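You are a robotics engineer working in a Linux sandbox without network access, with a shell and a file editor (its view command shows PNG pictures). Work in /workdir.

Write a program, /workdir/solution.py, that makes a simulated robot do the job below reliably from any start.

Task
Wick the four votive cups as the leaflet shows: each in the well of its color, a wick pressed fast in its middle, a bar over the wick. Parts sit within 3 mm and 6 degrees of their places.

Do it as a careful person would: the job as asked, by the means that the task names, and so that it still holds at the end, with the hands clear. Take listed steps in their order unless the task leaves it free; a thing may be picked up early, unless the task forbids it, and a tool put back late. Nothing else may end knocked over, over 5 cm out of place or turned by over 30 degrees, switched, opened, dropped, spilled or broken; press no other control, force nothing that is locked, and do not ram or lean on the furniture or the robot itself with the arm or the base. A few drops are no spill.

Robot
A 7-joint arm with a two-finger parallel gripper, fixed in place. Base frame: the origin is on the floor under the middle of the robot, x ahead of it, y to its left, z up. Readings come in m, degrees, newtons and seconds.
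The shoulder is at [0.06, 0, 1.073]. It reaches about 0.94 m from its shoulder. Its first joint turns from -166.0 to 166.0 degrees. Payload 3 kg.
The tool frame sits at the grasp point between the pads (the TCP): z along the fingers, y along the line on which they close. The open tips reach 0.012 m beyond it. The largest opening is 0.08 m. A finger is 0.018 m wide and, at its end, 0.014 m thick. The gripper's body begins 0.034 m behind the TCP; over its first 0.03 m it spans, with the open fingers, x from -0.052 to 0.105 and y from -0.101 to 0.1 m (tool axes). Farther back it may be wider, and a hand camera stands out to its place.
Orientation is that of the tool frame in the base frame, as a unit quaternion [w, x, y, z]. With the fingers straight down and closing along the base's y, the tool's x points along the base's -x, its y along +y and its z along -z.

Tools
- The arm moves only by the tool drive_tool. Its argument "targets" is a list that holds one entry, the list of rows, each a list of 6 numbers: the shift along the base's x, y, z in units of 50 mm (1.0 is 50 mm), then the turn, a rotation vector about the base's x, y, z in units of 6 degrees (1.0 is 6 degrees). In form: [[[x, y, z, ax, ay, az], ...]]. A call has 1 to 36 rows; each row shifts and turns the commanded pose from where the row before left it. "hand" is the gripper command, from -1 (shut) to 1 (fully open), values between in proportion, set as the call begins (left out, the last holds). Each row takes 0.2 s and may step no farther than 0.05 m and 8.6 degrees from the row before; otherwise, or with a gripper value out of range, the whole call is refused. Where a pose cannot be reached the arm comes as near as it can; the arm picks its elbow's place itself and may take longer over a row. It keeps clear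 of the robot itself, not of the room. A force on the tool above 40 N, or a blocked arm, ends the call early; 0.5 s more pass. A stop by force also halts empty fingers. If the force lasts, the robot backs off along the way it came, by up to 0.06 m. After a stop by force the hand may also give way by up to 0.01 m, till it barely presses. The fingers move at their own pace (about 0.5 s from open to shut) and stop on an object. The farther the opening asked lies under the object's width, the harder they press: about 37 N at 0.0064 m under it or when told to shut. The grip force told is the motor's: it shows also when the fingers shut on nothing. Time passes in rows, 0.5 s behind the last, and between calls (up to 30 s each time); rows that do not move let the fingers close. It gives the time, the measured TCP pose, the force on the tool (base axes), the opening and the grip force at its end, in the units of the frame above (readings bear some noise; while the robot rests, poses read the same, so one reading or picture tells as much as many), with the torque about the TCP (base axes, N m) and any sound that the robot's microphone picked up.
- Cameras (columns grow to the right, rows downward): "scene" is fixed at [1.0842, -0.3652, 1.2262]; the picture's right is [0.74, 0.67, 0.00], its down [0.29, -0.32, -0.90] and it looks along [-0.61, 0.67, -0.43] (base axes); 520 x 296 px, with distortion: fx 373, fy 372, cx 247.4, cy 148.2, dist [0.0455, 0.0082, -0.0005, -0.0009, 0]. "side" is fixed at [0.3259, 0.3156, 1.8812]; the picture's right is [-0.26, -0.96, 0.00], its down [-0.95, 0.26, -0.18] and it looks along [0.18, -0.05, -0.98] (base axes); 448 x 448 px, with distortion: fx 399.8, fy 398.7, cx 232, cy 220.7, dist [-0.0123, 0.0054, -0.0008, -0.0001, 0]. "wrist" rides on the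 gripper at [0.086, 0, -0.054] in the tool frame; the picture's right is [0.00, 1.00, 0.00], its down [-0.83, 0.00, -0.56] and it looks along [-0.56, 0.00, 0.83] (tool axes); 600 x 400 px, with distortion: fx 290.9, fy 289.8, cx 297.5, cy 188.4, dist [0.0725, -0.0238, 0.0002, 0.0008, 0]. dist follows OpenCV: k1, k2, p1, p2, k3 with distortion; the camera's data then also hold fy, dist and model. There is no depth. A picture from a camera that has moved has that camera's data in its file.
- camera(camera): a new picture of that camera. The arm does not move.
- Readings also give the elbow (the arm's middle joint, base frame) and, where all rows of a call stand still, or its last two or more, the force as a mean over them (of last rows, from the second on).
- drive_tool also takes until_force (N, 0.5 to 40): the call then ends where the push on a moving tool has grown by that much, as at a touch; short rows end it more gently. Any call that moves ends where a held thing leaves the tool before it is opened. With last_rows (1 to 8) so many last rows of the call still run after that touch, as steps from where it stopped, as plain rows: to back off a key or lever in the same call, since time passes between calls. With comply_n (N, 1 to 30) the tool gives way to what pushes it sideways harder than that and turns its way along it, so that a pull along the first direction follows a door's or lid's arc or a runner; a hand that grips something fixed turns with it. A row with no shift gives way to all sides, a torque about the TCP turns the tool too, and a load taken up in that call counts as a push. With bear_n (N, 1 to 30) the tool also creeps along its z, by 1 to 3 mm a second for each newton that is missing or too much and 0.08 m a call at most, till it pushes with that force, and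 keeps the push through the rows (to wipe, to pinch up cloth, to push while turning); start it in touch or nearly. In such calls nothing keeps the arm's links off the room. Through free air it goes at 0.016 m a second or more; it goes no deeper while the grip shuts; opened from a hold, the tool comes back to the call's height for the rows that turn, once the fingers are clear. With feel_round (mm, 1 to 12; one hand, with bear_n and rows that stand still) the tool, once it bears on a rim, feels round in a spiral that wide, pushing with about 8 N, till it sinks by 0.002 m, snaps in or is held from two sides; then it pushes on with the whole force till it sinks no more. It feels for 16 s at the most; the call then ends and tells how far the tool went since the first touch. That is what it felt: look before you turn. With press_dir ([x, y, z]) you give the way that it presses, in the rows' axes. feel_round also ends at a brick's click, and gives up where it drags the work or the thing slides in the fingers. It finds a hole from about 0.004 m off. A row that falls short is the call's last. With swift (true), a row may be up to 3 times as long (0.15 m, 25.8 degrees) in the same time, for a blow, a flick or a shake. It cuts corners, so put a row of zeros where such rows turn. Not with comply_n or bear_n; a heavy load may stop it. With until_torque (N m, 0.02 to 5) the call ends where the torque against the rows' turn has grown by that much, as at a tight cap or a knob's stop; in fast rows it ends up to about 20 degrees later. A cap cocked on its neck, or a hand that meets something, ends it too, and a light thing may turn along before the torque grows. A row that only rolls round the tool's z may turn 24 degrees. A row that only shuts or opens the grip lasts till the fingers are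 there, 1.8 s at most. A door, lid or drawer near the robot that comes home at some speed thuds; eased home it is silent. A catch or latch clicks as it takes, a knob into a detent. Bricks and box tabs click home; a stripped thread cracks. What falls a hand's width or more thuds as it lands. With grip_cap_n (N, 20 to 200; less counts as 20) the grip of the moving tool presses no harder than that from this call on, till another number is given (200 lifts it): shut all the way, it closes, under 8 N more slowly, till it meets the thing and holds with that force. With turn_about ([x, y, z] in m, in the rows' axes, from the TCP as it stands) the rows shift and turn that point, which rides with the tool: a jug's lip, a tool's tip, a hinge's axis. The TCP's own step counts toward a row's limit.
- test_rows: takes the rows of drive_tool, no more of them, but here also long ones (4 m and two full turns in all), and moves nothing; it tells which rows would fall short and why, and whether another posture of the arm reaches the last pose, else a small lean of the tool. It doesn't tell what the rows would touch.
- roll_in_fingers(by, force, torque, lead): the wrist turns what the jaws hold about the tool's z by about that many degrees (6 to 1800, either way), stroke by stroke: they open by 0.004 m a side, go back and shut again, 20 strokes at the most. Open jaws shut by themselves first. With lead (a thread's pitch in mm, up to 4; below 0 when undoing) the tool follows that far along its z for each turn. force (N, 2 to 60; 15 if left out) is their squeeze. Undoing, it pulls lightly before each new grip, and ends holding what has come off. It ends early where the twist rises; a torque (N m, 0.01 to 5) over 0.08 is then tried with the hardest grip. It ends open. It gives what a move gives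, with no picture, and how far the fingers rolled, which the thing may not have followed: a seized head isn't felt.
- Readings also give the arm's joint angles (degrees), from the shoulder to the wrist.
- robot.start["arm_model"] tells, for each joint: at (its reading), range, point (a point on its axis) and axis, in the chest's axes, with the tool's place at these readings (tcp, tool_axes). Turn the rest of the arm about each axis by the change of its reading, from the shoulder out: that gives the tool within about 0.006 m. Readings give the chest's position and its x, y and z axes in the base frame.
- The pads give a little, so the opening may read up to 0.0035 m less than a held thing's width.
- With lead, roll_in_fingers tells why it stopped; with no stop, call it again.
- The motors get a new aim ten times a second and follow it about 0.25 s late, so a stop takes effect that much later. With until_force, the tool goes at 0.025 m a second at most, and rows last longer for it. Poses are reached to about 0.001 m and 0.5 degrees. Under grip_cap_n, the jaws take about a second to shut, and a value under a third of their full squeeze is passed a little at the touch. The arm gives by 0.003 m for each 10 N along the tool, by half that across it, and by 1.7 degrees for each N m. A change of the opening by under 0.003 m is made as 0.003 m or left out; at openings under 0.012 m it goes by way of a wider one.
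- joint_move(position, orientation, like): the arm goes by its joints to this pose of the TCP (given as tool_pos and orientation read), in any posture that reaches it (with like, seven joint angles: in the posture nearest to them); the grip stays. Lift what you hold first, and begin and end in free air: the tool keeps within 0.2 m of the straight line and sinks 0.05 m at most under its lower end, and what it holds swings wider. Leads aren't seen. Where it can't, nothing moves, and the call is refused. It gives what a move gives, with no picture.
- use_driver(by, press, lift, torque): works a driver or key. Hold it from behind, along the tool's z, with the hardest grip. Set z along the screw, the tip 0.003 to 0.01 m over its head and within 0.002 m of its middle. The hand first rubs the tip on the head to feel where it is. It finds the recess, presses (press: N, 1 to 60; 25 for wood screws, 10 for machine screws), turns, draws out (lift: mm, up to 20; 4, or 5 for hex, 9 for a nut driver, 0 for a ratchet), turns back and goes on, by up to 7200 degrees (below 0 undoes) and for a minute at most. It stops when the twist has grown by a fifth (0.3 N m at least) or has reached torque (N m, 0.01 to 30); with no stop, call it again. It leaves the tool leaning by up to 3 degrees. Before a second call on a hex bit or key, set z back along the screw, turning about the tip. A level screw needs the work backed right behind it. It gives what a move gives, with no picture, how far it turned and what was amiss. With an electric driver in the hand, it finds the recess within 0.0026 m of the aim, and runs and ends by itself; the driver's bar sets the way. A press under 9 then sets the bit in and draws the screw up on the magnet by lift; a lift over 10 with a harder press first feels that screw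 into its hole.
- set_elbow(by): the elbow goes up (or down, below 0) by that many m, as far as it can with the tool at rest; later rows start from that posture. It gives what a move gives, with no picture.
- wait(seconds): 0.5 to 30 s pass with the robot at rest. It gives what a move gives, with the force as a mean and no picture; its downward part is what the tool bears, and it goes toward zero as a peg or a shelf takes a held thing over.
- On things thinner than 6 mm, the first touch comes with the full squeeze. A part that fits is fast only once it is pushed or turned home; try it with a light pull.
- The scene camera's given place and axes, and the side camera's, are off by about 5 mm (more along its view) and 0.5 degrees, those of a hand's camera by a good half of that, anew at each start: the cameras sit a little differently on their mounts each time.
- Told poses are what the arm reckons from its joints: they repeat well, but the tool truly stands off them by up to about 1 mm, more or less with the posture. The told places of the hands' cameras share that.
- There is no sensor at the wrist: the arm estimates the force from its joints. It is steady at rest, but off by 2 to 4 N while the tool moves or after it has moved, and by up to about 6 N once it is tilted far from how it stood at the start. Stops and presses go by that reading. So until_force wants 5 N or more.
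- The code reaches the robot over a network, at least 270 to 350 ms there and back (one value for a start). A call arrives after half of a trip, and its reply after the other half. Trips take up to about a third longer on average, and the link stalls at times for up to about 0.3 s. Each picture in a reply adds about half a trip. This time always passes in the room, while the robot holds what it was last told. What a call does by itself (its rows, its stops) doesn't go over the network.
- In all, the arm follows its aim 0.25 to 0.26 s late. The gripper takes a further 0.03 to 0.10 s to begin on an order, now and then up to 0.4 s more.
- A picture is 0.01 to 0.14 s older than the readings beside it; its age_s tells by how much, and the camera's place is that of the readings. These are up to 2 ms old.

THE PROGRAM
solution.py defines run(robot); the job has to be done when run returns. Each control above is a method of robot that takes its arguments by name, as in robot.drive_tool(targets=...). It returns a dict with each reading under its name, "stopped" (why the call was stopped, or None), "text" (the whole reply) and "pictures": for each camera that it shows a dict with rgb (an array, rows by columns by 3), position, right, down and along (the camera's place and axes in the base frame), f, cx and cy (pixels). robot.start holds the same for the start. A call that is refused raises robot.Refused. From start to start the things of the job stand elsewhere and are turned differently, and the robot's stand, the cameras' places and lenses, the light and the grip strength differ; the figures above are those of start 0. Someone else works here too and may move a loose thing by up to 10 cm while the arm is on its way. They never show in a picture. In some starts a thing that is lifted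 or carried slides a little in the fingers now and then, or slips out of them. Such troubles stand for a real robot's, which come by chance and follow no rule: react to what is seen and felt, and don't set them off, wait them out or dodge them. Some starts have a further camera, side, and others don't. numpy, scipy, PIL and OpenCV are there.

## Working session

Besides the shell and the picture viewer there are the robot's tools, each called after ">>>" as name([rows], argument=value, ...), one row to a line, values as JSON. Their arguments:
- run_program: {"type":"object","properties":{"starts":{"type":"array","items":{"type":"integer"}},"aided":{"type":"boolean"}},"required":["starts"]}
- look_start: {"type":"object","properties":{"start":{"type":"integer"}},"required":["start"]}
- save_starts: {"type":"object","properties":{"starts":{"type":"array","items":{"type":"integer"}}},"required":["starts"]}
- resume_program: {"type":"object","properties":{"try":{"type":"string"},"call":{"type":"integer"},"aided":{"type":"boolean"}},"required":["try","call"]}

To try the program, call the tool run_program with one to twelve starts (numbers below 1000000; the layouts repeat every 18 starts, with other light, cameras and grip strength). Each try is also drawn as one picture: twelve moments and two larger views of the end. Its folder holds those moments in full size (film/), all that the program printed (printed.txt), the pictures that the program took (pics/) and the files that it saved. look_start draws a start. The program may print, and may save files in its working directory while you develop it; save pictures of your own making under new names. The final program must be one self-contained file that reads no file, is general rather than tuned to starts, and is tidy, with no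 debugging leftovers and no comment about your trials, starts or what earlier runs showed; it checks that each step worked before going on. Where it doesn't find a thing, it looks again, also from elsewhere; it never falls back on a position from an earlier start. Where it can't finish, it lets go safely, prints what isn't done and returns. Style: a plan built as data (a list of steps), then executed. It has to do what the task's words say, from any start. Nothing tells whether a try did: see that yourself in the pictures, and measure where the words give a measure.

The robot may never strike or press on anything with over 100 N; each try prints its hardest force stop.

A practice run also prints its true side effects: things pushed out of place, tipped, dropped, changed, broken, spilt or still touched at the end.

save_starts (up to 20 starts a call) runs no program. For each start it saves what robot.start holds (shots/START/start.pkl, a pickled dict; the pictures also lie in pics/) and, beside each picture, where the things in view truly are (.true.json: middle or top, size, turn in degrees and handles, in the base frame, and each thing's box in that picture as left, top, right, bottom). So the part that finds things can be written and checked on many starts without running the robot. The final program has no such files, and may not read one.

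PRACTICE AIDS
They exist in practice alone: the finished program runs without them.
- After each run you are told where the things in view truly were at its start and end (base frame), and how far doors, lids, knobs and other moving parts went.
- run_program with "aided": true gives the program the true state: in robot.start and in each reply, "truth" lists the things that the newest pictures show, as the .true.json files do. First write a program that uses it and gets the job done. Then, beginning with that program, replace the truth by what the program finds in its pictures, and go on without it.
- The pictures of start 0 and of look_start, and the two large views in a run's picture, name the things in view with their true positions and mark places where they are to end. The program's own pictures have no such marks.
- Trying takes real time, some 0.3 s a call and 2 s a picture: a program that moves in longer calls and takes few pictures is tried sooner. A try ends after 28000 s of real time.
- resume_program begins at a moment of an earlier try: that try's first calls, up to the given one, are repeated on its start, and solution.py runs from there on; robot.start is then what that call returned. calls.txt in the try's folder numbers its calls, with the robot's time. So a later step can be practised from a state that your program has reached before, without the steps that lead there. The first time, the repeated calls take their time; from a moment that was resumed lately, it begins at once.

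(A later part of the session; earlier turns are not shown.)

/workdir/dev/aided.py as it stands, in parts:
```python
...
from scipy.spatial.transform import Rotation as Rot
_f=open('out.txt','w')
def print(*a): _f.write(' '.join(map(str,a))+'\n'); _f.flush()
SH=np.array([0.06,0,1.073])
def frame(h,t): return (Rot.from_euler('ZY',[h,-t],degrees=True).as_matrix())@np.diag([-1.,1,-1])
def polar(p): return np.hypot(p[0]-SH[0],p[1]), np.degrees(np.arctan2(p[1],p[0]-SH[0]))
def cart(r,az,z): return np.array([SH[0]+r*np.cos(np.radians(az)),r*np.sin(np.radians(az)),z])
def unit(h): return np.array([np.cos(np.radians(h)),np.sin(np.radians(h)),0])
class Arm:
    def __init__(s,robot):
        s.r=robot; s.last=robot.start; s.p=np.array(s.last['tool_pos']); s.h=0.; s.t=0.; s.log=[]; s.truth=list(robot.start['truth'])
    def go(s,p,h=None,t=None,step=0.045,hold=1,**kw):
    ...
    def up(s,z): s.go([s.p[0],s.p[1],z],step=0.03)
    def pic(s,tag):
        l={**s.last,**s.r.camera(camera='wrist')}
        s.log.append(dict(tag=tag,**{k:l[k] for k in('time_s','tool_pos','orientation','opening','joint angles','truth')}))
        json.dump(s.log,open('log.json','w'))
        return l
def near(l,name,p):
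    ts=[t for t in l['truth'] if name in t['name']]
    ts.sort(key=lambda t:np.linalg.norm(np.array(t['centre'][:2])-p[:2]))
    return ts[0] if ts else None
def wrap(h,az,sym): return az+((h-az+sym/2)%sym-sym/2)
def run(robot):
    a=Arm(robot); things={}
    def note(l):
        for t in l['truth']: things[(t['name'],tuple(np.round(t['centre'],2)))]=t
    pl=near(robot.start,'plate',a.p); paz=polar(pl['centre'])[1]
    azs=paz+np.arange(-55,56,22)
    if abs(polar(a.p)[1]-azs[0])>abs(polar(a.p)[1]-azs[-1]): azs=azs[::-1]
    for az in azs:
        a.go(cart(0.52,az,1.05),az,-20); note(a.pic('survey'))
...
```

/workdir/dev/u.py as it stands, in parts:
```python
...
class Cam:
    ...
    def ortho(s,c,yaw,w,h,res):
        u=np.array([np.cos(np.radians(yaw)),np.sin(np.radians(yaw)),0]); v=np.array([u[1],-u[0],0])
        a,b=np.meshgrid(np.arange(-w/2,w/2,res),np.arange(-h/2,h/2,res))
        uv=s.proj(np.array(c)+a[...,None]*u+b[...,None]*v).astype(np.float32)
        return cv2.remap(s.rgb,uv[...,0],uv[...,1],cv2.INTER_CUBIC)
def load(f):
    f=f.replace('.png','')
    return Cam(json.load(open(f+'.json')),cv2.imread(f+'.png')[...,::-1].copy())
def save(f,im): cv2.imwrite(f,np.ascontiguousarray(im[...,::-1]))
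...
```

```bash
cd /workdir; head -n 8 runs/025_start3/printed.txt; tail -n 12 runs/025_start3/calls.txt | head -3; python3 - <<'E'
import sys; sys.path.insert(0,'dev')
from u import *
import glob
fs=sorted(glob.glob('runs/016_start20/pics/*wrist.png'))
L=json.load(open('runs/016_start20/log.json'))
ims=[]
for n,c in (('005',(0.185,0.658,0.746)),('048',(0.415,0.662,0.758)),('139',(0.415,0.662,0.758)),('005',(0.11,0.576,0.746))):
    cam=load(f'runs/016_start20/pics/{n}_wrist.png'); ims.append(cam.ortho(c,0,0.07,0.07,0.00016))
save('dev/a.png',np.hstack(ims))
E
```

```text
above [-0.4, -0.3, 829.2] [-0.9, -0.4, 0.6]  | wick [0.457, 0.555, 0.799] [0.762, 0.837] 0 cup [0.457, 0.554, 0.778] -150.0 0
let go [0.6, -0.2, 829.4] [-1.1, -0.4, 0.7]  | wick [0.458, 0.555, 0.795] [0.758, 0.833] 0 cup [0.457, 0.554, 0.778] -150.0 0
wick [0.458, 0.555, 0.795] [0.758, 0.833] 0 cup [0.457, 0.554, 0.778] -150.0 0
shut [0.6, -0.2, 829.4] [-0.9, -0.6, 0.8]  | wick [0.458, 0.554, 0.796] [0.758, 0.833] 0 cup [0.457, 0.554, 0.778] -150.0 0
down [0.6, -0.2, 829.4] [-1.1, -0.7, 3.2]  | wick [0.458, 0.555, 0.796] [0.758, 0.833] 0 cup [0.457, 0.554, 0.778] -150.0 0
down [0.6, -0.2, 829.3] [-1.1, -0.4, 3.4]  | wick [0.458, 0.554, 0.795] [0.758, 0.833] 0 cup [0.457, 0.554, 0.778] -150.0 0
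down [0.6, -0.1, 829.3] [-1.6, -0.9, 5.5]  | wick [0.458, 0.555, 0.795] [0.758, 0.833] 0 cup [0.457, 0.554, 0.778] -150.0 0
down [0.7, 0.0, 829.3] [-1.9, -1.6, 7.2]  | wick [0.458, 0.555, 0.795] [0.758, 0.833] 0 cup [0.457, 0.554, 0.778] -150.0 0
74 107.9 s drive_tool
75 108.3 s camera
76 110.1 s drive_tool
```

View /workdir/dev/a.png

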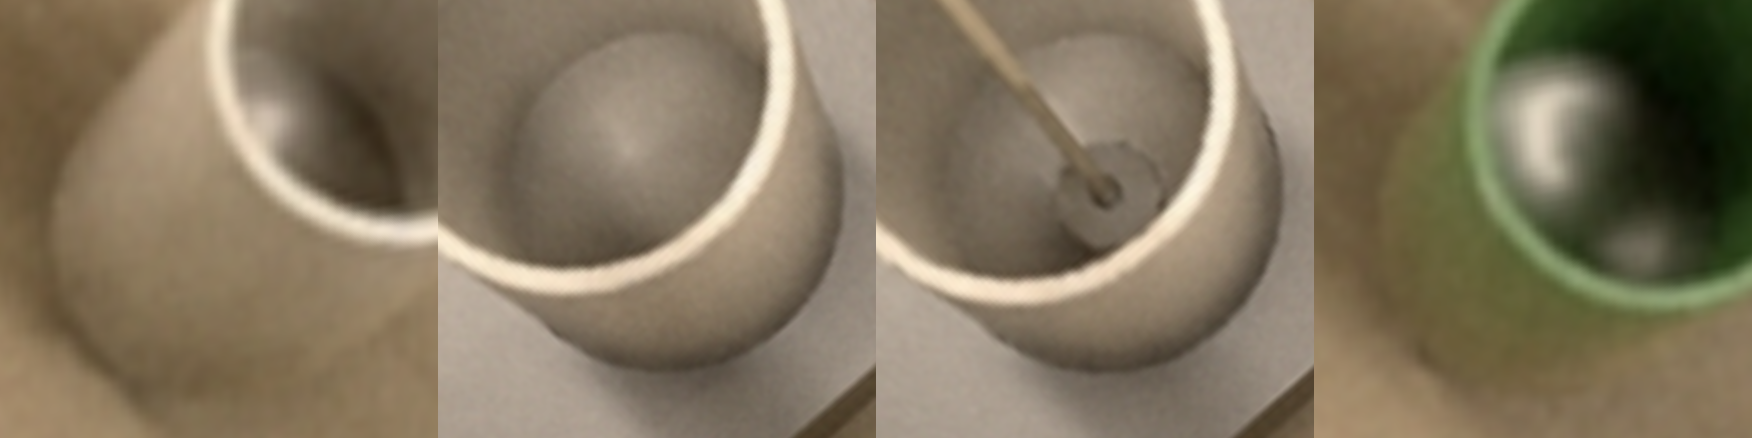

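```bash
cd /workdir; for s in 20 21; do python3 - $s <<'E'
import json,sys
s=sys.argv[1]
L=json.load(open(f'runs/016_start{s}/log.json')); C=[l.split() for l in open(f'runs/016_start{s}/calls.txt') if 'camera' in l]
print([(c[0],l['tag']) for c,l in zip(C,L) if l['tag'] in('placed red','placed wick')]); print([ (t['name'],t['centre']) for l in L if l['tag']=='placed red' for t in l['truth']], [l['tool_pos'] for l in L if l['tag']=='placed red'])
E
done; cat runs/016_start21/out.txt | head -60 | cut -c1-150
```

```text
[('93', 'placed red'), ('115', 'placed wick'), ('137', 'placed wick'), ('159', 'placed wick'), ('181', 'placed wick')]
[('pouring plate', [0.31, 0.586, 0.75]), ('white votive cup', [0.415, 0.662, 0.778]), ('votive wick', [0.48, 0.448, 0.777]), ('centering bar', [0.407, 0.47, 0.747]), ('green votive cup', [0.35, 0.605, 0.778]), ('votive wick', [0.541, 0.441, 0.777]), ('centering bar', [0.617, 0.508, 0.747]), ('blue votive cup', [0.285, 0.548, 0.778]), ('votive wick', [0.721, 0.342, 0.777]), ('centering bar', [0.67, 0.463, 0.747]), ('red votive cup', [0.221, 0.491, 0.778]), ('votive wick', [0.693, 0.29, 0.777]), ('centering bar', [0.518, 0.128, 0.747])] [[0.2217, 0.4898, 0.8995]]
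[('93', 'placed red'), ('115', 'placed wick'), ('137', 'placed wick'), ('159', 'placed wick'), ('181', 'placed wick')]
[('pouring plate', [0.444, 0.598, 0.75]), ('white votive cup', [0.506, 0.483, 0.778]), ('votive wick', [0.569, 0.375, 0.777]), ('centering bar', [0.429, 0.342, 0.747]), ('green votive cup', [0.458, 0.555, 0.778]), ('votive wick', [0.694, 0.447, 0.777]), ('centering bar', [0.666, 0.337, 0.747]), ('blue votive cup', [0.41, 0.627, 0.778]), ('votive wick', [0.741, 0.241, 0.777]), ('centering bar', [0.66, 0.198, 0.747]), ('red votive cup', [0.362, 0.698, 0.778]), ('votive wick', [0.815, 0.212, 0.777]), ('centering bar', [0.793, 0.305, 0.747]), ('leaflet', [0.609, 0.74, 0.873]), ('match pack', [0.092, 0.898, 0.748]), ('sealed travel tin', [0.014, 0.82, 0.75])] [[0.3607, 0.6976, 0.8999]]
leaflet []
   lifted white 52.1 op 0.056 inhand [-0.4 -0.1 15.8] 0
   over 58.0 op 0.056 inhand [-0.1  0.3 15.9] 0
   placed {'name': 'white votive cup', 'centre': [0.506, 0.483, 0.778], 'size': [0.056, 0.056, 0.052], 'yaw': -143.0, 'tilt': 0, 'foot_top_z': [0.752,
   lifted green 81.5 op 0.056 inhand [-0.6 -0.3 15.4] 0
   over 86.1 op 0.056 inhand [ 0.   0.  15.9] 0
   placed {'name': 'green votive cup', 'centre': [0.458, 0.555, 0.778], 'size': [0.056, 0.056, 0.052], 'yaw': 173.0, 'tilt': 0, 'foot_top_z': [0.752, 
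   lifted blue 109.8 op 0.0554 inhand [-0.   0.3 15.1] 0
   over 114.7 op 0.0554 inhand [-0.1 -0.6 15.1] 0
   placed {'name': 'blue votive cup', 'centre': [0.41, 0.627, 0.778], 'size': [0.056, 0.056, 0.052], 'yaw': -137.0, 'tilt': 0, 'foot_top_z': [0.752, 0
   lifted red 139.0 op 0.056 inhand [-0.3 -0.1 15.8] 0
   over 144.5 op 0.056 inhand [-1.  -0.5 15.5] 0
   placed {'name': 'red votive cup', 'centre': [0.362, 0.698, 0.778], 'size': [0.056, 0.056, 0.052], 'yaw': -144.0, 'tilt': 0, 'foot_top_z': [0.752, 0
   lifted wick 167.8 op 0.0019 inhand [-0.4 -0.  30.4] 0
   over 171.7 op 0.0019 inhand [-0.2  0.2 29.8] 0
   touch 0.8257
   pull [0.752, 0.804]
   placed {'name': 'votive wick', 'centre': [0.506, 0.483, 0.795], 'size': [0.02, 0.02, 0.075], 'yaw': 154.0, 'tilt': 0, 'foot_top_z': [0.758, 0.833]}
   lifted wick 201.2 op 0.0019 inhand [ 0.2 -0.  31.2] 0
   over 206.6 op 0.0019 inhand [ 0.2 -0.8 32.4] 2
   touch 0.8281
   pull [0.752, 0.804]
   placed {'name': 'votive wick', 'centre': [0.459, 0.555, 0.796], 'size': [0.02, 0.02, 0.075], 'yaw': -146.0, 'tilt': 0, 'foot_top_z': [0.758, 0.833]
   lifted wick 235.4 op 0.0019 inhand [ 1.1  0.2 30.1] 0
   over 240.3 op 0.0019 inhand [ 1.1 -0.1 29.4] 0
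   touch 0.8254
   pull [0.756, 0.808]
   placed {'name': 'votive wick', 'centre': [0.41, 0.626, 0.795], 'size': [0.02, 0.02, 0.075], 'yaw': -26.0, 'tilt': 0, 'foot_top_z': [0.758, 0.833]}
   lifted wick 271.4 op 0.0019 inhand [ 0.3  0.1 30. ] 1
   over 277.9 op 0.0016 inhand [-0.5 -1.3 32.9] 1
   touch 0.8284
   pull [0.752, 0.804]
   placed {'name': 'votive wick', 'centre': [0.362, 0.698, 0.796], 'size': [0.02, 0.02, 0.075], 'yaw': -146.0, 'tilt': 1, 'foot_top_z': [0.758, 0.833]
   lifted bar 310.0 op 0.0 inhand [-16.4  77.9 171.7] 0
   lifted bar 326.5 op 0.0154 inhand [-0.2  0.7 10.3] 0
   over 332.2 op 0.0154 inhand [-0.1 -0.6  9.8] 0
   touch 0.8157
   placed {'name': 'centering bar', 'centre': [0.458, 0.561, 0.81], 'size': [0.074, 0.016, 0.014], 'yaw': -148.0, 'tilt': 13, 'foot_top_z': [0.796, 0.
   lifted bar 360.1 op 0.0157 inhand [ 0.1  0.1 10.7] 0
   over 366.9 op 0.0157 inhand [ 0.4 -0.4 10. ] 0
   touch 0.8162
   placed {'name': 'centering bar', 'centre': [0.412, 0.627, 0.806], 'size': [0.074, 0.016, 0.014], 'yaw': -146.0, 'tilt': 0, 'foot_top_z': [0.799, 0.
far/tilted bar
```

```bash
cd /workdir; python3 - <<'E'
s=open('dev/aided.py').read()
head=s[:s.index('def run(robot)')].replace("_f=open('out.txt','w')\ndef print(*a): _f.write(' '.join(map(str,a))+'\\n'); _f.flush()\n","")
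head=head.replace("s.h=0.; s.t=0.; s.log=[]; s.truth=list(robot.start['truth'])","q=s.last['orientation']; R=Rot.from_quat(q[1:]+q[:1]).as_matrix(); s.h=np.degrees(np.arctan2(-R[1,0],-R[0,0])); s.t=0.; s.log=[]; s.go(s.p); s.last=robot.drive_tool(targets=[[[0,0,0,*(Rot.from_matrix(frame(s.h,0)@R.T).as_rotvec(degrees=True)/6)]]])")
head+='''
def probe(a,k,w):
    h=a.h
    a.go([w[0],w[1],0.90],h,0,hand=0.85); a.go([w[0],w[1],0.8005],step=0.02); a.go(a.p,hand=-1,hold=3); a.up(0.90)
    p=cart(0.55,polar(w)[1],0.98)
    a.go(p); out=[]
    for t in (25,50,75):
        a.go(p,h,t); l=a.pic('tip'); c=near(l,k,a.p); wk=near(l,'wick',a.p); out.append((c['tilt'],wk and wk['tilt']))
        if wk is None or abs(wk['tilt']-c['tilt'])>8: break
    a.go(p,h,0); print('PROBE',k,out)
    a.go([w[0],w[1],0.90]); a.up(0.82); a.go([w[0],w[1],0.799],step=0.002,until_force=6); a.go(a.p,hand=0.8,hold=3); a.up(0.92)
'''
open('dev/head.py','w').write(head)
E
cat > dev/exp4.py <<'E'
def run(robot):
    a=Arm(robot)
    for k,w in (('red',(0.362,0.698)),('blue',(0.41,0.627)),('green',(0.458,0.555)),('white',(0.506,0.483))): probe(a,k,np.array(w))
E
cat dev/head.py dev/exp4.py > solution.py
```

```text
(no output)
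```

>>> resume_program(try="016_start21", call=181, aided=true)

```text
start 21: the program ran to its end; ended at 421 s after 68 calls; force stops 0; side effects: none; picture: runs/026_start21/film.png
truly, at the start (base frame, m): pouring plate middle [0.444, 0.598, 0.75], turned 124.0 degrees; white votive cup middle [0.101, 0.637, 0.766], turned -91.0 degrees; votive wick middle [0.569, 0.375, 0.777], turned 154.0 degrees; centering bar middle [0.429, 0.342, 0.747], turned -171.0 degrees; green votive cup middle [0.254, 0.508, 0.766], turned -152.0 degrees; votive wick middle [0.694, 0.447, 0.777], turned -36.0 degrees; centering bar middle [0.666, 0.337, 0.747], turned -168.0 degrees; blue votive cup middle [0.228, 0.752, 0.766], turned -94.0 degrees; votive wick middle [0.741, 0.241, 0.777], turned -167.0 degrees; centering bar middle [0.66, 0.198, 0.747], turned -142.0 degrees; red votive cup middle [0.356, 0.409, 0.766], turned -79.0 degrees; votive wick middle [0.815, 0.212, 0.777], turned -158.0 degrees; centering bar middle [0.793, 0.305, 0.747], turned 82.0 degrees
truly, at the end (base frame, m): pouring plate middle [0.444, 0.598, 0.75], turned 124.0 degrees; white votive cup middle [0.506, 0.483, 0.778], turned -143.0 degrees; votive wick middle [0.505, 0.483, 0.795], turned 155.0 degrees; centering bar middle [0.429, 0.342, 0.747], turned -171.0 degrees; green votive cup middle [0.458, 0.555, 0.778], turned 173.0 degrees; votive wick middle [0.411, 0.626, 0.795], turned -26.0 degrees; centering bar middle [0.666, 0.337, 0.747], turned -168.0 degrees; blue votive cup middle [0.411, 0.627, 0.778], turned -136.0 degrees; votive wick middle [0.458, 0.554, 0.795], turned -141.0 degrees; centering bar middle [0.66, 0.198, 0.747], turned -142.0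 degrees; red votive cup middle [0.363, 0.699, 0.778], turned -144.0 degrees; votive wick middle [0.362, 0.698, 0.795], turned -139.0 degrees; centering bar middle [0.793, 0.305, 0.747], turned 82.0 degrees; leaflet middle [0.609, 0.74, 0.873], turned -43.0 degrees
PROBE red [(25, 25), (50, 75)]
PROBE blue [(25, 25), (50, 50), (75, 75)]
PROBE green [(25, 25), (50, 50), (74, 74)]
PROBE white [(25, 25), (50, 51), (75, 76)]
```

```bash
cd /workdir; sed -i 's/0.8005\],step=0.02/0.804],step=0.02/; s/for t in (25,50,75):/for t in (40,75,110):/; s/p=cart(0.55,polar(w)\[1\],0.98)/p=cart(0.60,polar(w)[1],1.05)/; s/a.up(0.82); a.go(\[w\[0\],w\[1\],0.799\]/a.up(0.825); a.go([w[0],w[1],0.801]/' dev/head.py
cat >> dev/head.py <<'E'
def rel(a,d,n=1,hold=2,**kw):
    a.last=a.r.drive_tool(targets=[[list(np.array(d)/n/0.05)+[0,0,0]]*n+[[0]*6]*hold],**kw)
    a.p=a.p+d
def bring(a,p,w):
    h=a.h
    a.go([p[0],p[1],0.92],h,0,hand=-0.3); a.go([p[0],p[1],0.807],step=0.02); a.go(a.p,hand=-1,hold=3); a.up(0.92)
    a.go([w[0],w[1],0.92]); a.up(0.885); l=a.pic('o'); d=np.array(near(l,'wick',a.p)['centre'])-l['tool_pos']; c=np.array(near(l,'cup',a.p)['centre'])
    a.go([*(c-d)[:2],0.836],step=0.015); return -d[2]+0.7955
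E
cat > dev/exp4.py <<'E'
def run(robot):
    a=Arm(robot)
    W=(('red',(0.362,0.698)),('blue',(0.41,0.627)),('green',(0.458,0.555)),('white',(0.506,0.483)))
    P=((0.569,0.375),(0.694,0.447),(0.741,0.241),(0.815,0.212))
    for (k,w),p,m in zip(W,P,MODES):
        z=bring(a,p,w)
        if m=='drop': a.up(z+0.003)
        else:
            a.go([*a.p[:2],0.812],step=0.002,until_force=5)
            if m!='touch':
                a.last=robot.drive_tool(targets=[[[0]*6]*10],bear_n=m[1]); print(k,m,a.last['force'],a.last['tool_pos'])
                if m[0]=='unload': rel(a,np.array([0,0,m[1]/1900]),5)
        a.last=robot.drive_tool(targets=[[[0]*6]*3],hand=-0.5); print('  open',a.last['tool_pos'],a.last['force']); a.p=np.array(a.last['tool_pos']); a.up(0.92)
    for k,w in W[::-1]: probe(a,k,np.array(w))
MODES=['drop','touch',('load',12),('unload',24)]
E
cat dev/head.py dev/exp4.py > solution.py
```

```text
(no output)
```

>>> resume_program(try="016_start21", call=93, aided=true)

```text
start 21: the program ran to its end; ended at 361 s after 101 calls; force stops 0; side effects: none; picture: runs/027_start21/film.png
truly, at the start (base frame, m): pouring plate middle [0.444, 0.598, 0.75], turned 124.0 degrees; white votive cup middle [0.101, 0.637, 0.766], turned -91.0 degrees; votive wick middle [0.569, 0.375, 0.777], turned 154.0 degrees; centering bar middle [0.429, 0.342, 0.747], turned -171.0 degrees; green votive cup middle [0.254, 0.508, 0.766], turned -152.0 degrees; votive wick middle [0.694, 0.447, 0.777], turned -36.0 degrees; centering bar middle [0.666, 0.337, 0.747], turned -168.0 degrees; blue votive cup middle [0.228, 0.752, 0.766], turned -94.0 degrees; votive wick middle [0.741, 0.241, 0.777], turned -167.0 degrees; centering bar middle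 [0.66, 0.198, 0.747], turned -142.0 degrees; red votive cup middle [0.356, 0.409, 0.766], turned -79.0 degrees; votive wick middle [0.815, 0.212, 0.777], turned -158.0 degrees; centering bar middle [0.793, 0.305, 0.747], turned 82.0 degrees
truly, at the end (base frame, m): pouring plate middle [0.444, 0.598, 0.75], turned 124.0 degrees; white votive cup middle [0.506, 0.483, 0.778], turned -143.0 degrees; votive wick middle [0.362, 0.698, 0.795], turned 154.0 degrees; centering bar middle [0.429, 0.342, 0.747], turned -171.0 degrees; green votive cup middle [0.457, 0.555, 0.778], turned 172.0 degrees; votive wick middle [0.41, 0.627, 0.795], turned -27.0 degrees; centering bar middle [0.666, 0.337, 0.747], turned -168.0 degrees; blue votive cup middle [0.41, 0.627, 0.778], turned -137.0 degrees; votive wick middle [0.456, 0.554, 0.795], turned -140.0 degrees; centering bar middle [0.66, 0.198, 0.747], turned -142.0 degrees; red votive cup middle [0.362, 0.698, 0.778], turned -144.0 degrees; votive wick middle [0.505, 0.483, 0.795], turned -147.0 degrees; centering bar middle [0.793, 0.305, 0.747], turned 82.0 degrees; leaflet middle [0.609, 0.74, 0.873], turned -43.0 degrees; match pack middle [0.092, 0.898, 0.748], turned -45.0 degrees; sealed travel tin middle [0.014, 0.82, 0.75], turned -45.0 degrees
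  open [0.3616, 0.6976, 0.8288] [0.3, 0.2, 1.0]
  open [0.4099, 0.6272, 0.8267] [-0.3, 0.4, 1.1]
green ('load', 12) [-2.4, -2.4, 11.8] [0.4578, 0.5554, 0.8278]
  open [0.4577, 0.5553, 0.8279] [-0.5, 0.4, 0.8]
white ('unload', 24) [-5.5, -4.3, 23.8] [0.5063, 0.484, 0.8278]
  open [0.5059, 0.4823, 0.8271] [-0.2, 0.6, 0.8]
PROBE white [(40, 67)]
PROBE green [(40, 66)]
PROBE blue [(40, 68)]
PROBE red [(40, 68)]
```

```bash
cd /workdir; cat > dev/exp5.py <<'E'
def run(robot):
    a=Arm(robot)
    for k,w in (('red',(0.362,0.698)),('blue',(0.41,0.627)),('green',(0.458,0.555)),('white',(0.506,0.483))): probe(a,k,np.array(w))
E
cat dev/head.py dev/exp5.py > solution.py
```

```text
(no output)
```

>>> resume_program(try="016_start21", call=181, aided=true)

```text
start 21: the program ran to its end; ended at 408 s after 58 calls; force stops 0; side effects: none; picture: runs/028_start21/film.png
truly, at the start (base frame, m): pouring plate middle [0.444, 0.598, 0.75], turned 124.0 degrees; white votive cup middle [0.101, 0.637, 0.766], turned -91.0 degrees; votive wick middle [0.569, 0.375, 0.777], turned 154.0 degrees; centering bar middle [0.429, 0.342, 0.747], turned -171.0 degrees; green votive cup middle [0.254, 0.508, 0.766], turned -152.0 degrees; votive wick middle [0.694, 0.447, 0.777], turned -36.0 degrees; centering bar middle [0.666, 0.337, 0.747], turned -168.0 degrees; blue votive cup middle [0.228, 0.752, 0.766], turned -94.0 degrees; votive wick middle [0.741, 0.241, 0.777], turned -167.0 degrees; centering bar middle [0.66, 0.198, 0.747], turned -142.0 degrees; red votive cup middle [0.356, 0.409, 0.766], turned -79.0 degrees; votive wick middle [0.815, 0.212, 0.777], turned -158.0 degrees; centering bar middle [0.793, 0.305, 0.747], turned 82.0 degrees
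truly, at the end (base frame, m): pouring plate middle [0.444, 0.598, 0.75], turned 124.0 degrees; white votive cup middle [0.506, 0.484, 0.778], turned -143.0 degrees; votive wick middle [0.506, 0.483, 0.795], turned 153.0 degrees; centering bar middle [0.429, 0.342, 0.747], turned -171.0 degrees; green votive cup middle [0.458, 0.556, 0.778], turned 173.0 degrees; votive wick middle [0.411, 0.627, 0.801], turned -26.0 degrees; centering bar middle [0.666, 0.337, 0.747], turned -168.0 degrees; blue votive cup middle [0.405, 0.624, 0.785], turned -134.0 degrees; votive wick middle [0.457, 0.555, 0.795], turned -146.0 degrees; centering bar middle [0.66, 0.198, 0.747], turned -142.0 degrees; red votive cup middle [0.363, 0.698, 0.778], turned -144.0 degrees; votive wick middle [0.363, 0.697, 0.795], turned -148.0 degrees; centering bar middle [0.793, 0.305, 0.747], turned 82.0 degrees; leaflet middle [0.609, 0.74, 0.873], turned -43.0 degrees
PROBE red [(40, 67)]
PROBE blue [(40, 40), (75, 75), (92, 92)]
PROBE green [(40, 66)]
PROBE white [(40, 67)]
```

```bash
cd /workdir; cat >> dev/head.py <<'E'
def qprobe(a,k,w):
    h=a.h; w=np.array(near(a.pic('q'),k,np.array(w))['centre'])
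    a.go([w[0],w[1],0.87],h,0,hand=0.85); a.go([w[0],w[1],0.804],step=0.02); a.go(a.p,hand=-1,hold=3); a.up(0.90)
    a.go([w[0],w[1],0.92],h,44); l=a.pic('tip'); c=near(l,k,a.p); wk=near(l,'wick',a.p); ok=abs(wk['tilt']-c['tilt'])<8
    a.go([w[0],w[1],0.90],h,0); a.up(0.825); l=a.pic('x'); d=np.array(near(l,k,a.p)['centre'])-l['tool_pos']
    a.go([*(w-d)[:2],0.815],step=0.004); a.go([*a.p[:2],0.795],step=0.002,until_force=5)
    if a.last['tool_pos'][2]>0.808: a.last=a.r.drive_tool(targets=[[[0]*6]*2],bear_n=8,feel_round=4); a.p=np.array(a.last['tool_pos'])
    a.go(a.p,hand=0.8,hold=3); a.up(0.87); l=a.pic('x')
    print('   PROBE',k,'BONDED' if ok else 'loose',near(l,k,a.p)['centre'],near(l,'wick',a.p)['centre'],near(l,'wick',a.p)['tilt'])
    return ok
E
cat > dev/exp5.py <<'E'
def run(robot):
    a=Arm(robot); w=np.array([0.41,0.627]); a.go([*w,0.90])
    for mode,x in PLAN:
        c=np.array(near(a.pic('x'),'wick',w)['centre']); ey=unit(a.h+90)
        if mode=='top':
            a.go([*(c+ey*0.006)[:2],0.852],hand=-1,step=0.02,hold=4); a.go([*a.p[:2],0.835],step=0.001,until_force=5); z=a.p[2]
            l=robot.drive_tool(targets=[[[0]*6]*10],bear_n=x); t=near(a.pic('x'),'wick',w); print('top',x,z,l['force'],l['tool_pos'],t['centre'],t['tilt'])
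            robot.drive_tool(targets=[[[0,0,0.04,0,0,0]]*int(x/4+4)]); a.last=robot.drive_tool(targets=[[[0]*6]]); a.p=np.array(a.last['tool_pos']); a.up(0.87)
        if mode=='side':
            a.go([*(c-ey*0.022)[:2],0.86],hand=-1,step=0.02,hold=4); a.up(0.839); a.go([*(c-ey*(0.0152-x))[:2],0.839],step=0.001); l=a.pic('x'); t=near(l,'wick',w); print('side',x,l['force'],t['centre'],t['tilt'],near(l,'blue',w)['tilt'])
            a.go([*(c-ey*0.022)[:2],0.839],step=0.002); a.up(0.87)
        if not qprobe(a,'blue',w): return
PLAN=[('top',6),('top',12),('top',24),('side',0.002),('side',0.004),('side',0.007),('side',0.012)]
E
cat dev/head.py dev/exp5.py > solution.py
```

```text
(no output)
```

>>> resume_program(try="016_start21", call=181, aided=true)

```text
start 21: the program ran to its end; ended at 335 s after 26 calls; force stops 0; side effects: none; picture: runs/029_start21/film.png
truly, at the start (base frame, m): pouring plate middle [0.444, 0.598, 0.75], turned 124.0 degrees; white votive cup middle [0.101, 0.637, 0.766], turned -91.0 degrees; votive wick middle [0.569, 0.375, 0.777], turned 154.0 degrees; centering bar middle [0.429, 0.342, 0.747], turned -171.0 degrees; green votive cup middle [0.254, 0.508, 0.766], turned -152.0 degrees; votive wick middle [0.694, 0.447, 0.777], turned -36.0 degrees; centering bar middle [0.666, 0.337, 0.747], turned -168.0 degrees; blue votive cup middle [0.228, 0.752, 0.766], turned -94.0 degrees; votive wick middle [0.741, 0.241, 0.777], turned -167.0 degrees; centering bar middle [0.66, 0.198, 0.747], turned -142.0 degrees; red votive cup middle [0.356, 0.409, 0.766], turned -79.0 degrees; votive wick middle [0.815, 0.212, 0.777], turned -158.0 degrees; centering bar middle [0.793, 0.305, 0.747], turned 82.0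 degrees
truly, at the end (base frame, m): pouring plate middle [0.444, 0.598, 0.75], turned 124.0 degrees; white votive cup middle [0.506, 0.483, 0.778], turned -143.0 degrees; votive wick middle [0.506, 0.483, 0.795], turned 154.0 degrees; centering bar middle [0.429, 0.342, 0.747], turned -171.0 degrees; green votive cup middle [0.458, 0.556, 0.778], turned 173.0 degrees; votive wick middle [0.409, 0.627, 0.795], turned -27.0 degrees; centering bar middle [0.666, 0.337, 0.747], turned -168.0 degrees; blue votive cup middle [0.41, 0.628, 0.778], turned -137.0 degrees; votive wick middle [0.459, 0.555, 0.796], turned -145.0 degrees; centering bar middle [0.66, 0.198, 0.747], turned -142.0 degrees; red votive cup middle [0.362, 0.699, 0.778], turned -144.0 degrees; votive wick middle [0.362, 0.698, 0.796], turned -146.0 degrees; centering bar middle [0.793, 0.305, 0.747], turned 82.0 degrees; leaflet middle [0.609, 0.74, 0.873], turned -43.0 degrees; match pack middle [0.092, 0.898, 0.748], turned -45.0 degrees
top 6 0.8454 [-0.9, -0.5, 6.1] [0.4074, 0.6325, 0.8452] [0.41, 0.627, 0.795] 0
   PROBE blue loose [0.41, 0.628, 0.778] [0.409, 0.627, 0.795] 0
```

```bash
cd /workdir; cat > dev/exp6.py <<'E'
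def run(robot):
    a=Arm(robot); rng=np.random.default_rng(SEED); a.go([a.p[0],a.p[1],0.84],step=0.02)
    c=np.array(near(a.pic('x'),'cup',a.p)['centre']); c=np.array([*CUP,0]); out=open('trials.txt','w')
    def rows(R,**kw):
        a.last=robot.drive_tool(targets=[[list(np.array(r)/0.05)+[0,0,0] for r in R]],**kw); return a.last
    Z=[0,0,0]
    for i in range(N):
        a.p=np.array(a.last['tool_pos'])
        a.go(c+[0,0,0.8255],step=0.003,hold=1,hand=-1); rows([Z]*2,hand=-0.6); a.p=np.array(a.last['tool_pos']); a.go(c+[0,0,0.825],hold=1); rows([Z]*3,hand=-1)
        z0=a.last['tool_pos'][2]; a.p=np.array(a.last['tool_pos']); a.up(0.845)
        off=rng.uniform(-1.2,1.2,2); d=rng.choice([1,2,3,5,8,12,15]); hold=rng.choice([0,2,8]); nd=rng.choice([1,3,8]); nu=rng.choice([1,3,10])
        a.go(c+[*off/1000,z0+0.005],step=0.01); a.go(c+[*off/1000,z0],step=0.002,hold=0); p0=np.array(a.last['tool_pos'])
        if hold: l=rows([[0,0,-d/1000/nd]]*nd+[Z]*(hold-1)); f=l['force']; p1=l['tool_pos']; rows([[0,0,d/1000/nu]]*nu)
        else: l=rows([[0,0,-d/1000/nd]]*nd+[[0,0,d/1000/nu]]*nu); f=l['force']; p1=l['tool_pos']
        rows([[0,0,0.0015]]*3); l=robot.camera(camera='wrist'); cp=near(l,'cup',c); w=near(l,'wick',c); ok=cp['foot_top_z'][0]>0.7535
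        out.write(json.dumps(dict(i=i,ok=int(ok),d=int(d),hold=int(hold),nd=int(nd),nu=int(nu),off=np.round(off,1).tolist(),p1=np.round((p1-c)*1000,1).tolist(),f=f,cup=cp['centre'],cy=cp['yaw'],w=w['centre'],wy=w['yaw'],wt=w['tilt']))+'\n'); out.flush()
        rows([[0,0,-0.0015]]*3)
        if ok: rows([[0.002,0,0],[-0.004,0,0],[0.002,0,0]])
SEED=1;N=70;CUP=(0.4575,0.5547)
E
cat dev/head.py dev/exp6.py > solution.py
```

```text
(no output)
```

>>> resume_program(try="004_start3", call=32, aided=true)

```text
start 3: the program ran to its end; ended at 1264 s after 830 calls; force stops 0; side effects: vt wick1 is still touched; picture: runs/030_start3/film.png
truly, at the start (base frame, m): pouring plate middle [0.444, 0.598, 0.75], turned 124.0 degrees; white votive cup middle [0.101, 0.637, 0.766], turned -91.0 degrees; votive wick middle [0.569, 0.375, 0.777], turned 154.0 degrees; centering bar middle [0.429, 0.342, 0.747], turned -171.0 degrees; green votive cup middle [0.254, 0.508, 0.766], turned -152.0 degrees; votive wick middle [0.694, 0.447, 0.777], turned -36.0 degrees; centering bar middle [0.666, 0.337, 0.747], turned -168.0 degrees; blue votive cup middle [0.228, 0.752, 0.766], turned -94.0 degrees; votive wick middle [0.741, 0.241, 0.777], turned -167.0 degrees; centering bar middle [0.66, 0.198, 0.747], turned -142.0 degrees; red votive cup middle [0.356, 0.409, 0.766], turned -79.0 degrees; votive wick middle [0.815, 0.212, 0.777], turned -158.0 degrees; centering bar middle [0.793, 0.305, 0.747], turned 82.0 degrees; leaflet middle [0.609, 0.74, 0.873], turned -43.0 degrees
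truly, at the end (base frame, m): pouring plate middle [0.444, 0.597, 0.75], turned 124.0 degrees; white votive cup middle [0.101, 0.637, 0.766], turned -91.0 degrees; votive wick middle [0.459, 0.553, 0.796], turned 154.0 degrees; centering bar middle [0.429, 0.342, 0.747], turned -171.0 degrees; green votive cup middle [0.458, 0.554, 0.778], turned -151.0 degrees; votive wick middle [0.694, 0.447, 0.777], turned -36.0 degrees; centering bar middle [0.666, 0.337, 0.747], turned -168.0 degrees; blue votive cup middle [0.228, 0.752, 0.766], turned -94.0 degrees; votive wick middle [0.741, 0.241, 0.777], turned -167.0 degrees; centering bar middle [0.66, 0.198, 0.747], turned -142.0 degrees; red votive cup middle [0.356, 0.409, 0.766], turned -79.0 degrees; votive wick middle [0.815, 0.212, 0.777], turned -158.0 degrees; centering bar middle [0.793, 0.305, 0.747], turned 82.0 degrees; leaflet middle [0.609, 0.74, 0.873], turned -43.0 degrees
```

```bash
cd /workdir; python3 - <<'E'
import json,glob
f=sorted(glob.glob('runs/*/trials.txt'))[-1]
for l in open(f):
    t=json.loads(l); print('#' if t['ok'] else '.',t['d'],t['hold'],t['nd'],t['nu'],t['p1'][:2],t['f'][2],int(t['cy']),int(t['wy']),t['wt'],[round((a-b)*1000) for a,b in zip(t['w'],t['cup'])])
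E
```

```text
. 1 0 8 10 [0.1, 1.0] 1.8 -150 154 0 [1, 1, 23]
. 2 8 1 3 [-1.1, 0.1] 4.7 -150 154 0 [0, -1, 22]
. 15 8 8 3 [1.0, 0.7] 26.1 -150 154 1 [0, -2, 22]
. 1 0 1 3 [-0.5, 0.2] 0.6 -150 154 1 [-1, 0, 22]
. 15 0 3 1 [-1.3, 0.1] 0.3 -148 154 1 [-1, -1, 22]
# 5 2 1 10 [0.9, 0.2] 10.1 -148 154 0 [1, -1, 17]
# 3 2 8 1 [0.9, 0.8] 5.7 -148 154 1 [1, -2, 18]
# 3 2 1 1 [-1.2, 1.7] 3.9 -147 154 1 [-1, 1, 17]
# 3 2 8 10 [0.6, 0.7] 6.6 -147 154 0 [1, 0, 18]
. 15 2 3 1 [-0.3, 1.4] 27.3 -148 154 1 [-1, 0, 22]
. 2 2 8 1 [-0.2, 1.1] 5.1 -148 154 1 [-1, 0, 22]
. 8 2 8 10 [1.5, 1.1] 14.6 -148 154 1 [0, -1, 23]
. 1 8 8 10 [-1.1, 1.0] 2.6 -148 154 1 [-1, 0, 22]
. 3 0 3 1 [0.0, 0.2] 2.1 -148 154 1 [0, -1, 22]
. 12 8 1 3 [1.3, 2.5] 21.6 -148 154 1 [1, -1, 22]
. 12 2 1 10 [0.4, 0.0] 21.0 -149 154 1 [0, -3, 23]
. 5 0 8 3 [1.1, 0.1] 0.3 -149 154 4 [1, -1, 22]
. 15 0 1 3 [1.5, 1.6] 2.4 -150 154 4 [2, 0, 21]
. 8 2 8 1 [0.3, 0.8] 13.9 -155 154 1 [3, 0, 23]
. 15 8 3 10 [1.3, 2.0] 27.1 -155 154 1 [1, -1, 22]
. 8 8 8 1 [1.4, 0.3] 14.6 -155 154 0 [0, -1, 21]
. 12 8 3 1 [1.4, 0.7] 20.9 -155 154 1 [1, -2, 22]
# 1 8 8 1 [0.3, -0.9] 2.1 -155 154 0 [0, -2, 17]
. 8 0 3 3 [0.3, -0.7] 2.7 -153 154 0 [-1, -2, 22]
. 12 2 1 10 [0.2, 1.4] 21.0 -153 154 1 [0, 0, 22]
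. 15 8 1 3 [1.2, 1.4] 25.4 -153 154 1 [-1, -1, 22]
. 15 2 8 1 [1.3, 1.1] 27.3 -153 154 2 [1, -2, 22]
# 2 0 1 1 [1.3, -0.1] 1.9 -154 154 2 [1, -2, 17]
. 2 8 8 1 [-0.6, 0.8] 3.6 -153 154 1 [-1, 1, 22]
. 5 2 3 3 [0.0, 0.2] 10.9 -153 154 0 [-1, -1, 22]
. 8 8 3 3 [1.2, 1.9] 16.2 -153 154 0 [0, -1, 21]
# 2 0 1 1 [-0.2, -0.4] 0.6 -153 154 0 [0, 0, 18]
# 12 0 8 3 [0.0, -0.6] 1.4 -153 154 0 [0, 0, 18]
. 2 8 8 10 [1.0, 0.0] 2.6 -153 154 0 [1, -1, 22]
. 15 8 3 3 [1.0, 2.4] 24.4 -152 154 1 [1, 0, 23]
# 5 0 1 1 [-0.8, -0.4] 1.5 -152 154 0 [0, -1, 17]
. 15 0 8 10 [-0.1, -0.2] 1.0 -152 154 1 [0, -2, 22]
. 1 8 3 3 [-0.2, -0.2] 3.9 -152 154 0 [0, -1, 22]
. 12 0 8 10 [-0.3, 0.7] 1.2 -152 154 0 [-1, -1, 22]
. 15 0 1 10 [-0.5, 0.2] 1.4 -153 158 1 [-1, -2, 21]
# 1 2 8 10 [0.0, 1.0] 2.8 -153 154 0 [0, 1, 18]
# 2 2 8 10 [-0.3, 0.1] 1.7 -154 154 0 [-1, 0, 17]
. 8 8 8 3 [0.1, 2.6] 14.7 -153 154 1 [0, 0, 22]
. 3 2 8 3 [0.4, -0.2] 6.7 -153 154 0 [0, -2, 21]
. 8 8 8 1 [0.4, 0.6] 16.2 -152 154 1 [-2, -3, 20]
. 12 0 3 10 [0.6, 0.4] 2.1 -152 154 1 [1, 0, 20]
. 5 8 3 1 [-0.2, 0.4] 10.3 -152 154 0 [0, -1, 22]
# 2 8 8 3 [0.6, 0.3] 3.4 -152 154 1 [0, -1, 17]
# 3 0 1 3 [-0.1, 1.1] 0.7 -152 154 0 [0, 1, 18]
. 12 0 3 1 [0.1, -0.8] 0.5 -152 154 0 [0, -2, 22]
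. 8 8 3 3 [0.5, 0.3] 14.2 -152 154 0 [0, -2, 22]
. 1 2 1 1 [0.9, 1.0] 3.0 -152 154 0 [1, 0, 22]
. 5 0 8 10 [0.8, -0.6] 0.5 -152 154 0 [-1, -1, 22]
# 1 2 8 3 [0.9, 0.6] 2.6 -152 154 0 [1, -1, 17]
. 3 8 3 3 [-0.5, 0.0] 5.3 -153 154 0 [-1, -1, 22]
. 12 0 8 3 [-0.6, 1.1] 0.9 -153 154 0 [0, 1, 21]
. 15 0 3 1 [-0.6, 0.4] 4.2 -153 154 0 [0, 0, 21]
. 12 0 3 3 [-1.0, -0.4] 1.3 -152 154 0 [-1, -1, 22]
. 2 8 1 10 [0.0, 1.1] 5.4 -153 154 0 [0, 0, 22]
. 3 8 8 1 [0.5, 0.8] 8.2 -152 154 0 [0, 0, 21]
. 2 0 8 3 [-1.0, -0.7] 1.0 -152 154 0 [0, -1, 23]
. 12 0 3 1 [-0.8, -0.6] 1.7 -153 154 0 [0, -1, 22]
# 1 2 3 1 [0.7, 0.0] 1.4 -153 154 0 [1, -1, 18]
. 2 0 1 3 [-0.5, 1.0] 3.8 -152 154 1 [-1, 0, 21]
. 2 0 3 3 [-1.2, -0.3] 0.3 -151 154 0 [-1, -1, 23]
. 1 0 3 1 [0.5, 1.7] 0.0 -151 154 0 [1, 1, 22]
. 2 0 3 10 [0.7, -1.1] 1.4 -151 154 0 [0, -2, 23]
. 15 0 1 3 [0.5, -0.8] 0.3 -151 154 0 [1, -1, 23]
. 5 2 3 1 [-0.2, 1.5] 9.9 -151 154 0 [0, -1, 21]
. 15 0 1 1 [1.9, -0.2] 4.5 -151 154 1 [2, -1, 21]
```

```bash
cd /workdir; sed -i "s/^PLAN=.*/PLAN=[('side',0.001),('side',0.002),('side',0.003),('side',0.005),('side',0.008),('side',0.012)]/" dev/exp5.py; cat dev/head.py dev/exp5.py > solution.py
```

```text
(no output)
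```

>>> resume_program(try="016_start21", call=181, aided=true)

```text
start 21: the program ran to its end; ended at 367 s after 47 calls; force stops 0; side effects: none; picture: runs/031_start21/film.png
truly, at the start (base frame, m): pouring plate middle [0.444, 0.598, 0.75], turned 124.0 degrees; white votive cup middle [0.101, 0.637, 0.766], turned -91.0 degrees; votive wick middle [0.569, 0.375, 0.777], turned 154.0 degrees; centering bar middle [0.429, 0.342, 0.747], turned -171.0 degrees; green votive cup middle [0.254, 0.508, 0.766], turned -152.0 degrees; votive wick middle [0.694, 0.447, 0.777], turned -36.0 degrees; centering bar middle [0.666, 0.337, 0.747], turned -168.0 degrees; blue votive cup middle [0.228, 0.752, 0.766], turned -94.0 degrees; votive wick middle [0.741, 0.241, 0.777], turned -167.0 degrees; centering bar middle [0.66, 0.198, 0.747], turned -142.0 degrees; red votive cup middle [0.356, 0.409, 0.766], turned -79.0 degrees; votive wick middle [0.815, 0.212, 0.777], turned -158.0 degrees; centering bar middle [0.793, 0.305, 0.747], turned 82.0 degrees
truly, at the end (base frame, m): pouring plate middle [0.444, 0.598, 0.75], turned 124.0 degrees; white votive cup middle [0.506, 0.483, 0.778], turned -143.0 degrees; votive wick middle [0.506, 0.483, 0.795], turned 154.0 degrees; centering bar middle [0.429, 0.342, 0.747], turned -171.0 degrees; green votive cup middle [0.458, 0.556, 0.778], turned 173.0 degrees; votive wick middle [0.41, 0.626, 0.795], turned -12.0 degrees; centering bar middle [0.666, 0.337, 0.747], turned -168.0 degrees; blue votive cup middle [0.41, 0.626, 0.778], turned -135.0 degrees; votive wick middle [0.459, 0.554, 0.796], turned -145.0 degrees; centering bar middle [0.66, 0.198, 0.747], turned -142.0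 degrees; red votive cup middle [0.362, 0.699, 0.778], turned -144.0 degrees; votive wick middle [0.362, 0.698, 0.796], turned -146.0 degrees; centering bar middle [0.793, 0.305, 0.747], turned 82.0 degrees; leaflet middle [0.609, 0.74, 0.873], turned -43.0 degrees; match pack middle [0.092, 0.898, 0.748], turned -45.0 degrees
side 0.001 [0.3, -0.4, -0.3] [0.41, 0.627, 0.796] 0 0
   PROBE blue BONDED [0.411, 0.627, 0.778] [0.411, 0.627, 0.795] 0
side 0.002 [-0.8, -0.2, 0.5] [0.411, 0.627, 0.796] 1 1
   PROBE blue loose [0.41, 0.626, 0.778] [0.41, 0.626, 0.795] 0
```

```bash
cd /workdir; cat > dev/exp6.py <<'E'
def run(robot):
    a=Arm(robot); rng=np.random.default_rng(SEED); a.go([a.p[0],a.p[1],0.84],step=0.02)
    c=np.array([*CUP,0]); out=open('trials.txt','w'); h=a.h
    def rows(R,**kw):
        a.last=robot.drive_tool(targets=[[list(np.array(r)/0.05)+[0,0,0] for r in R]],**kw); return a.last
    Z=[0,0,0]
    def sync(): a.p=np.array(a.last['tool_pos'])
    a.go(c+[0,0,0.8255],step=0.003); rows([Z]*2,hand=-0.6); sync()
    for i in range(N):
        d,m=CASES[i%len(CASES)]
        a.go(c+[0,0,0.825],hold=1,step=0.02,hand=-0.6); rows([Z]*3,hand=-1); z0=a.last['tool_pos'][2]
        rows([[0.003,0,0],[-0.006,0,0],[0.003,0,0],[0,0,0.01],[0,0,0.01]]); sync()
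        a.go(c+[0,0,z0+0.005],step=0.01)
        if m=='top':
            a.go(c+[0,0,z0+0.003],step=0.002,hold=0); rows([Z]*2,hand=-0.6); sync(); a.up(0.86); t=c+unit(h+90)*0.006
            a.go(t+[0,0,0.85],hand=-1,hold=3); a.go(t+[0,0,0.8454],step=0.002,hold=0); l=rows([[0,0,-d/4000]]*4+[Z]*2); f=l['force']; rows([[0,0,d/4000]]*4+[[0,0,0.005]]*2)
        else:
            a.go(c+[0,0,z0],step=0.002,hold=0); l=rows([[0,0,-d/4000]]*4+[Z]*2); f=l['force']
            if m=='unload': rows([[0,0,d/6000]]*6)
            if m=='light': rows([[0,0,(d-1.5)/6000]]*6)
            if m=='again': rows([[0,0,(d+1)/6000]]*6+[Z,[0,0,-0.00125],[0,0,-0.00125],Z])
            if m=='regrip': rows([[0,0,d/6000]]*6); rows([Z]*2,hand=-0.6); rows([Z]*3,hand=-1); rows([[0,0,-0.00075]]*2+[Z])
            rows([Z]*2,hand=-0.6)
        sync(); a.go(c+[0,0,0.86],step=0.02,hand=0.85,hold=2); a.go(c+[0,0,0.804],step=0.02); rows([Z]*3,hand=-1); a.go(c+[0,0,0.86],step=0.02,hold=0)
        a.go(c+[0,0,0.88],h,44); l=robot.camera(camera='wrist'); cp=near(l,'cup',c); w=near(l,'wick',c); ok=abs(cp['tilt']-w['tilt'])<8
        out.write(json.dumps(dict(i=i,ok=int(ok),d=d,m=m,f=f,z0=z0,t=(cp['tilt'],w['tilt'])))+'\n'); out.flush()
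        a.go(c+[0,0,0.86],h,0,hold=0); a.go(c+[0,0,0.816],step=0.02); a.go(c+[0,0,0.802],step=0.002,until_force=5)
        if a.last['tool_pos'][2]>0.807: a.last=a.r.drive_tool(targets=[[[0]*6]*2],bear_n=8,feel_round=4); sync()
        rows([Z]*2,hand=0.85); sync(); a.go(c+[0,0,0.85],step=0.02,hold=0)
SEED=1;CUP=(0.4575,0.5547)
CASES=[(1,'load'),(2,'unload'),(4,'load'),(4,'unload'),(12,'load'),(12,'unload'),(12,'light'),(12,'again'),(12,'regrip'),(1.5,'top'),(4,'top'),(12,'top')];N=60
E
cat dev/head.py dev/exp6.py > solution.py; cat > dev/tr.py <<'E'
import json,glob,collections
f=sorted(glob.glob('runs/*/trials.txt'))[-1]; D=collections.defaultdict(list)
for l in open(f):
    t=json.loads(l); D[t['d'],t['m']].append(('#' if t['ok'] else '.')+str(round(t['f'][2])))
for k,v in D.items(): print(k,*v)
E
```

```text
(no output)
```

>>> resume_program(try="004_start3", call=32, aided=true)

```text
start 3: the program ran to its end; ended at 2134 s after 1191 calls; force stops 0; side effects: none; picture: runs/032_start3/film.png
truly, at the start (base frame, m): pouring plate middle [0.444, 0.598, 0.75], turned 124.0 degrees; white votive cup middle [0.101, 0.637, 0.766], turned -91.0 degrees; votive wick middle [0.569, 0.375, 0.777], turned 154.0 degrees; centering bar middle [0.429, 0.342, 0.747], turned -171.0 degrees; green votive cup middle [0.254, 0.508, 0.766], turned -152.0 degrees; votive wick middle [0.694, 0.447, 0.777], turned -36.0 degrees; centering bar middle [0.666, 0.337, 0.747], turned -168.0 degrees; blue votive cup middle [0.228, 0.752, 0.766], turned -94.0 degrees; votive wick middle [0.741, 0.241, 0.777], turned -167.0 degrees; centering bar middle [0.66, 0.198, 0.747], turned -142.0 degrees; red votive cup middle [0.356, 0.409, 0.766], turned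 -79.0 degrees; votive wick middle [0.815, 0.212, 0.777], turned -158.0 degrees; centering bar middle [0.793, 0.305, 0.747], turned 82.0 degrees; leaflet middle [0.609, 0.74, 0.873], turned -43.0 degrees
truly, at the end (base frame, m): pouring plate middle [0.444, 0.597, 0.75], turned 124.0 degrees; white votive cup middle [0.101, 0.637, 0.766], turned -91.0 degrees; votive wick middle [0.458, 0.555, 0.795], turned 159.0 degrees; centering bar middle [0.429, 0.342, 0.747], turned -171.0 degrees; green votive cup middle [0.457, 0.555, 0.778], turned -158.0 degrees; votive wick middle [0.694, 0.447, 0.777], turned -36.0 degrees; centering bar middle [0.666, 0.337, 0.747], turned -168.0 degrees; blue votive cup middle [0.228, 0.752, 0.766], turned -94.0 degrees; votive wick middle [0.741, 0.241, 0.777], turned -167.0 degrees; centering bar middle [0.66, 0.198, 0.747], turned -142.0 degrees; red votive cup middle [0.356, 0.409, 0.766], turned -79.0 degrees; votive wick middle [0.815, 0.212, 0.777], turned -158.0 degrees; centering bar middle [0.793, 0.305, 0.747], turned 82.0 degrees; leaflet middle [0.609, 0.74, 0.873], turned -43.0 degrees
```

```bash
cd /workdir; python3 dev/tr.py
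```

```text
(1, 'load') .3 .2 #2 #4 #1
(2, 'unload') .3 #6 #4 #5 #4
(4, 'load') .8 .6 .8 #8 #8
(4, 'unload') #7 .10 #8 .8 .6
(12, 'load') .22 .26 #23 .22 #23
(12, 'unload') .20 .22 .22 .24 .22
(12, 'light') .21 #20 #23 #23 #21
(12, 'again') .21 .24 #21 .23 .21
(12, 'regrip') .19 .22 #23 .22 .23
(1.5, 'top') #4 #4 #5 #6 #4
(4, 'top') #6 .4 #9 .8 .10
(12, 'top') .3 #19 .4 #21 #19
```

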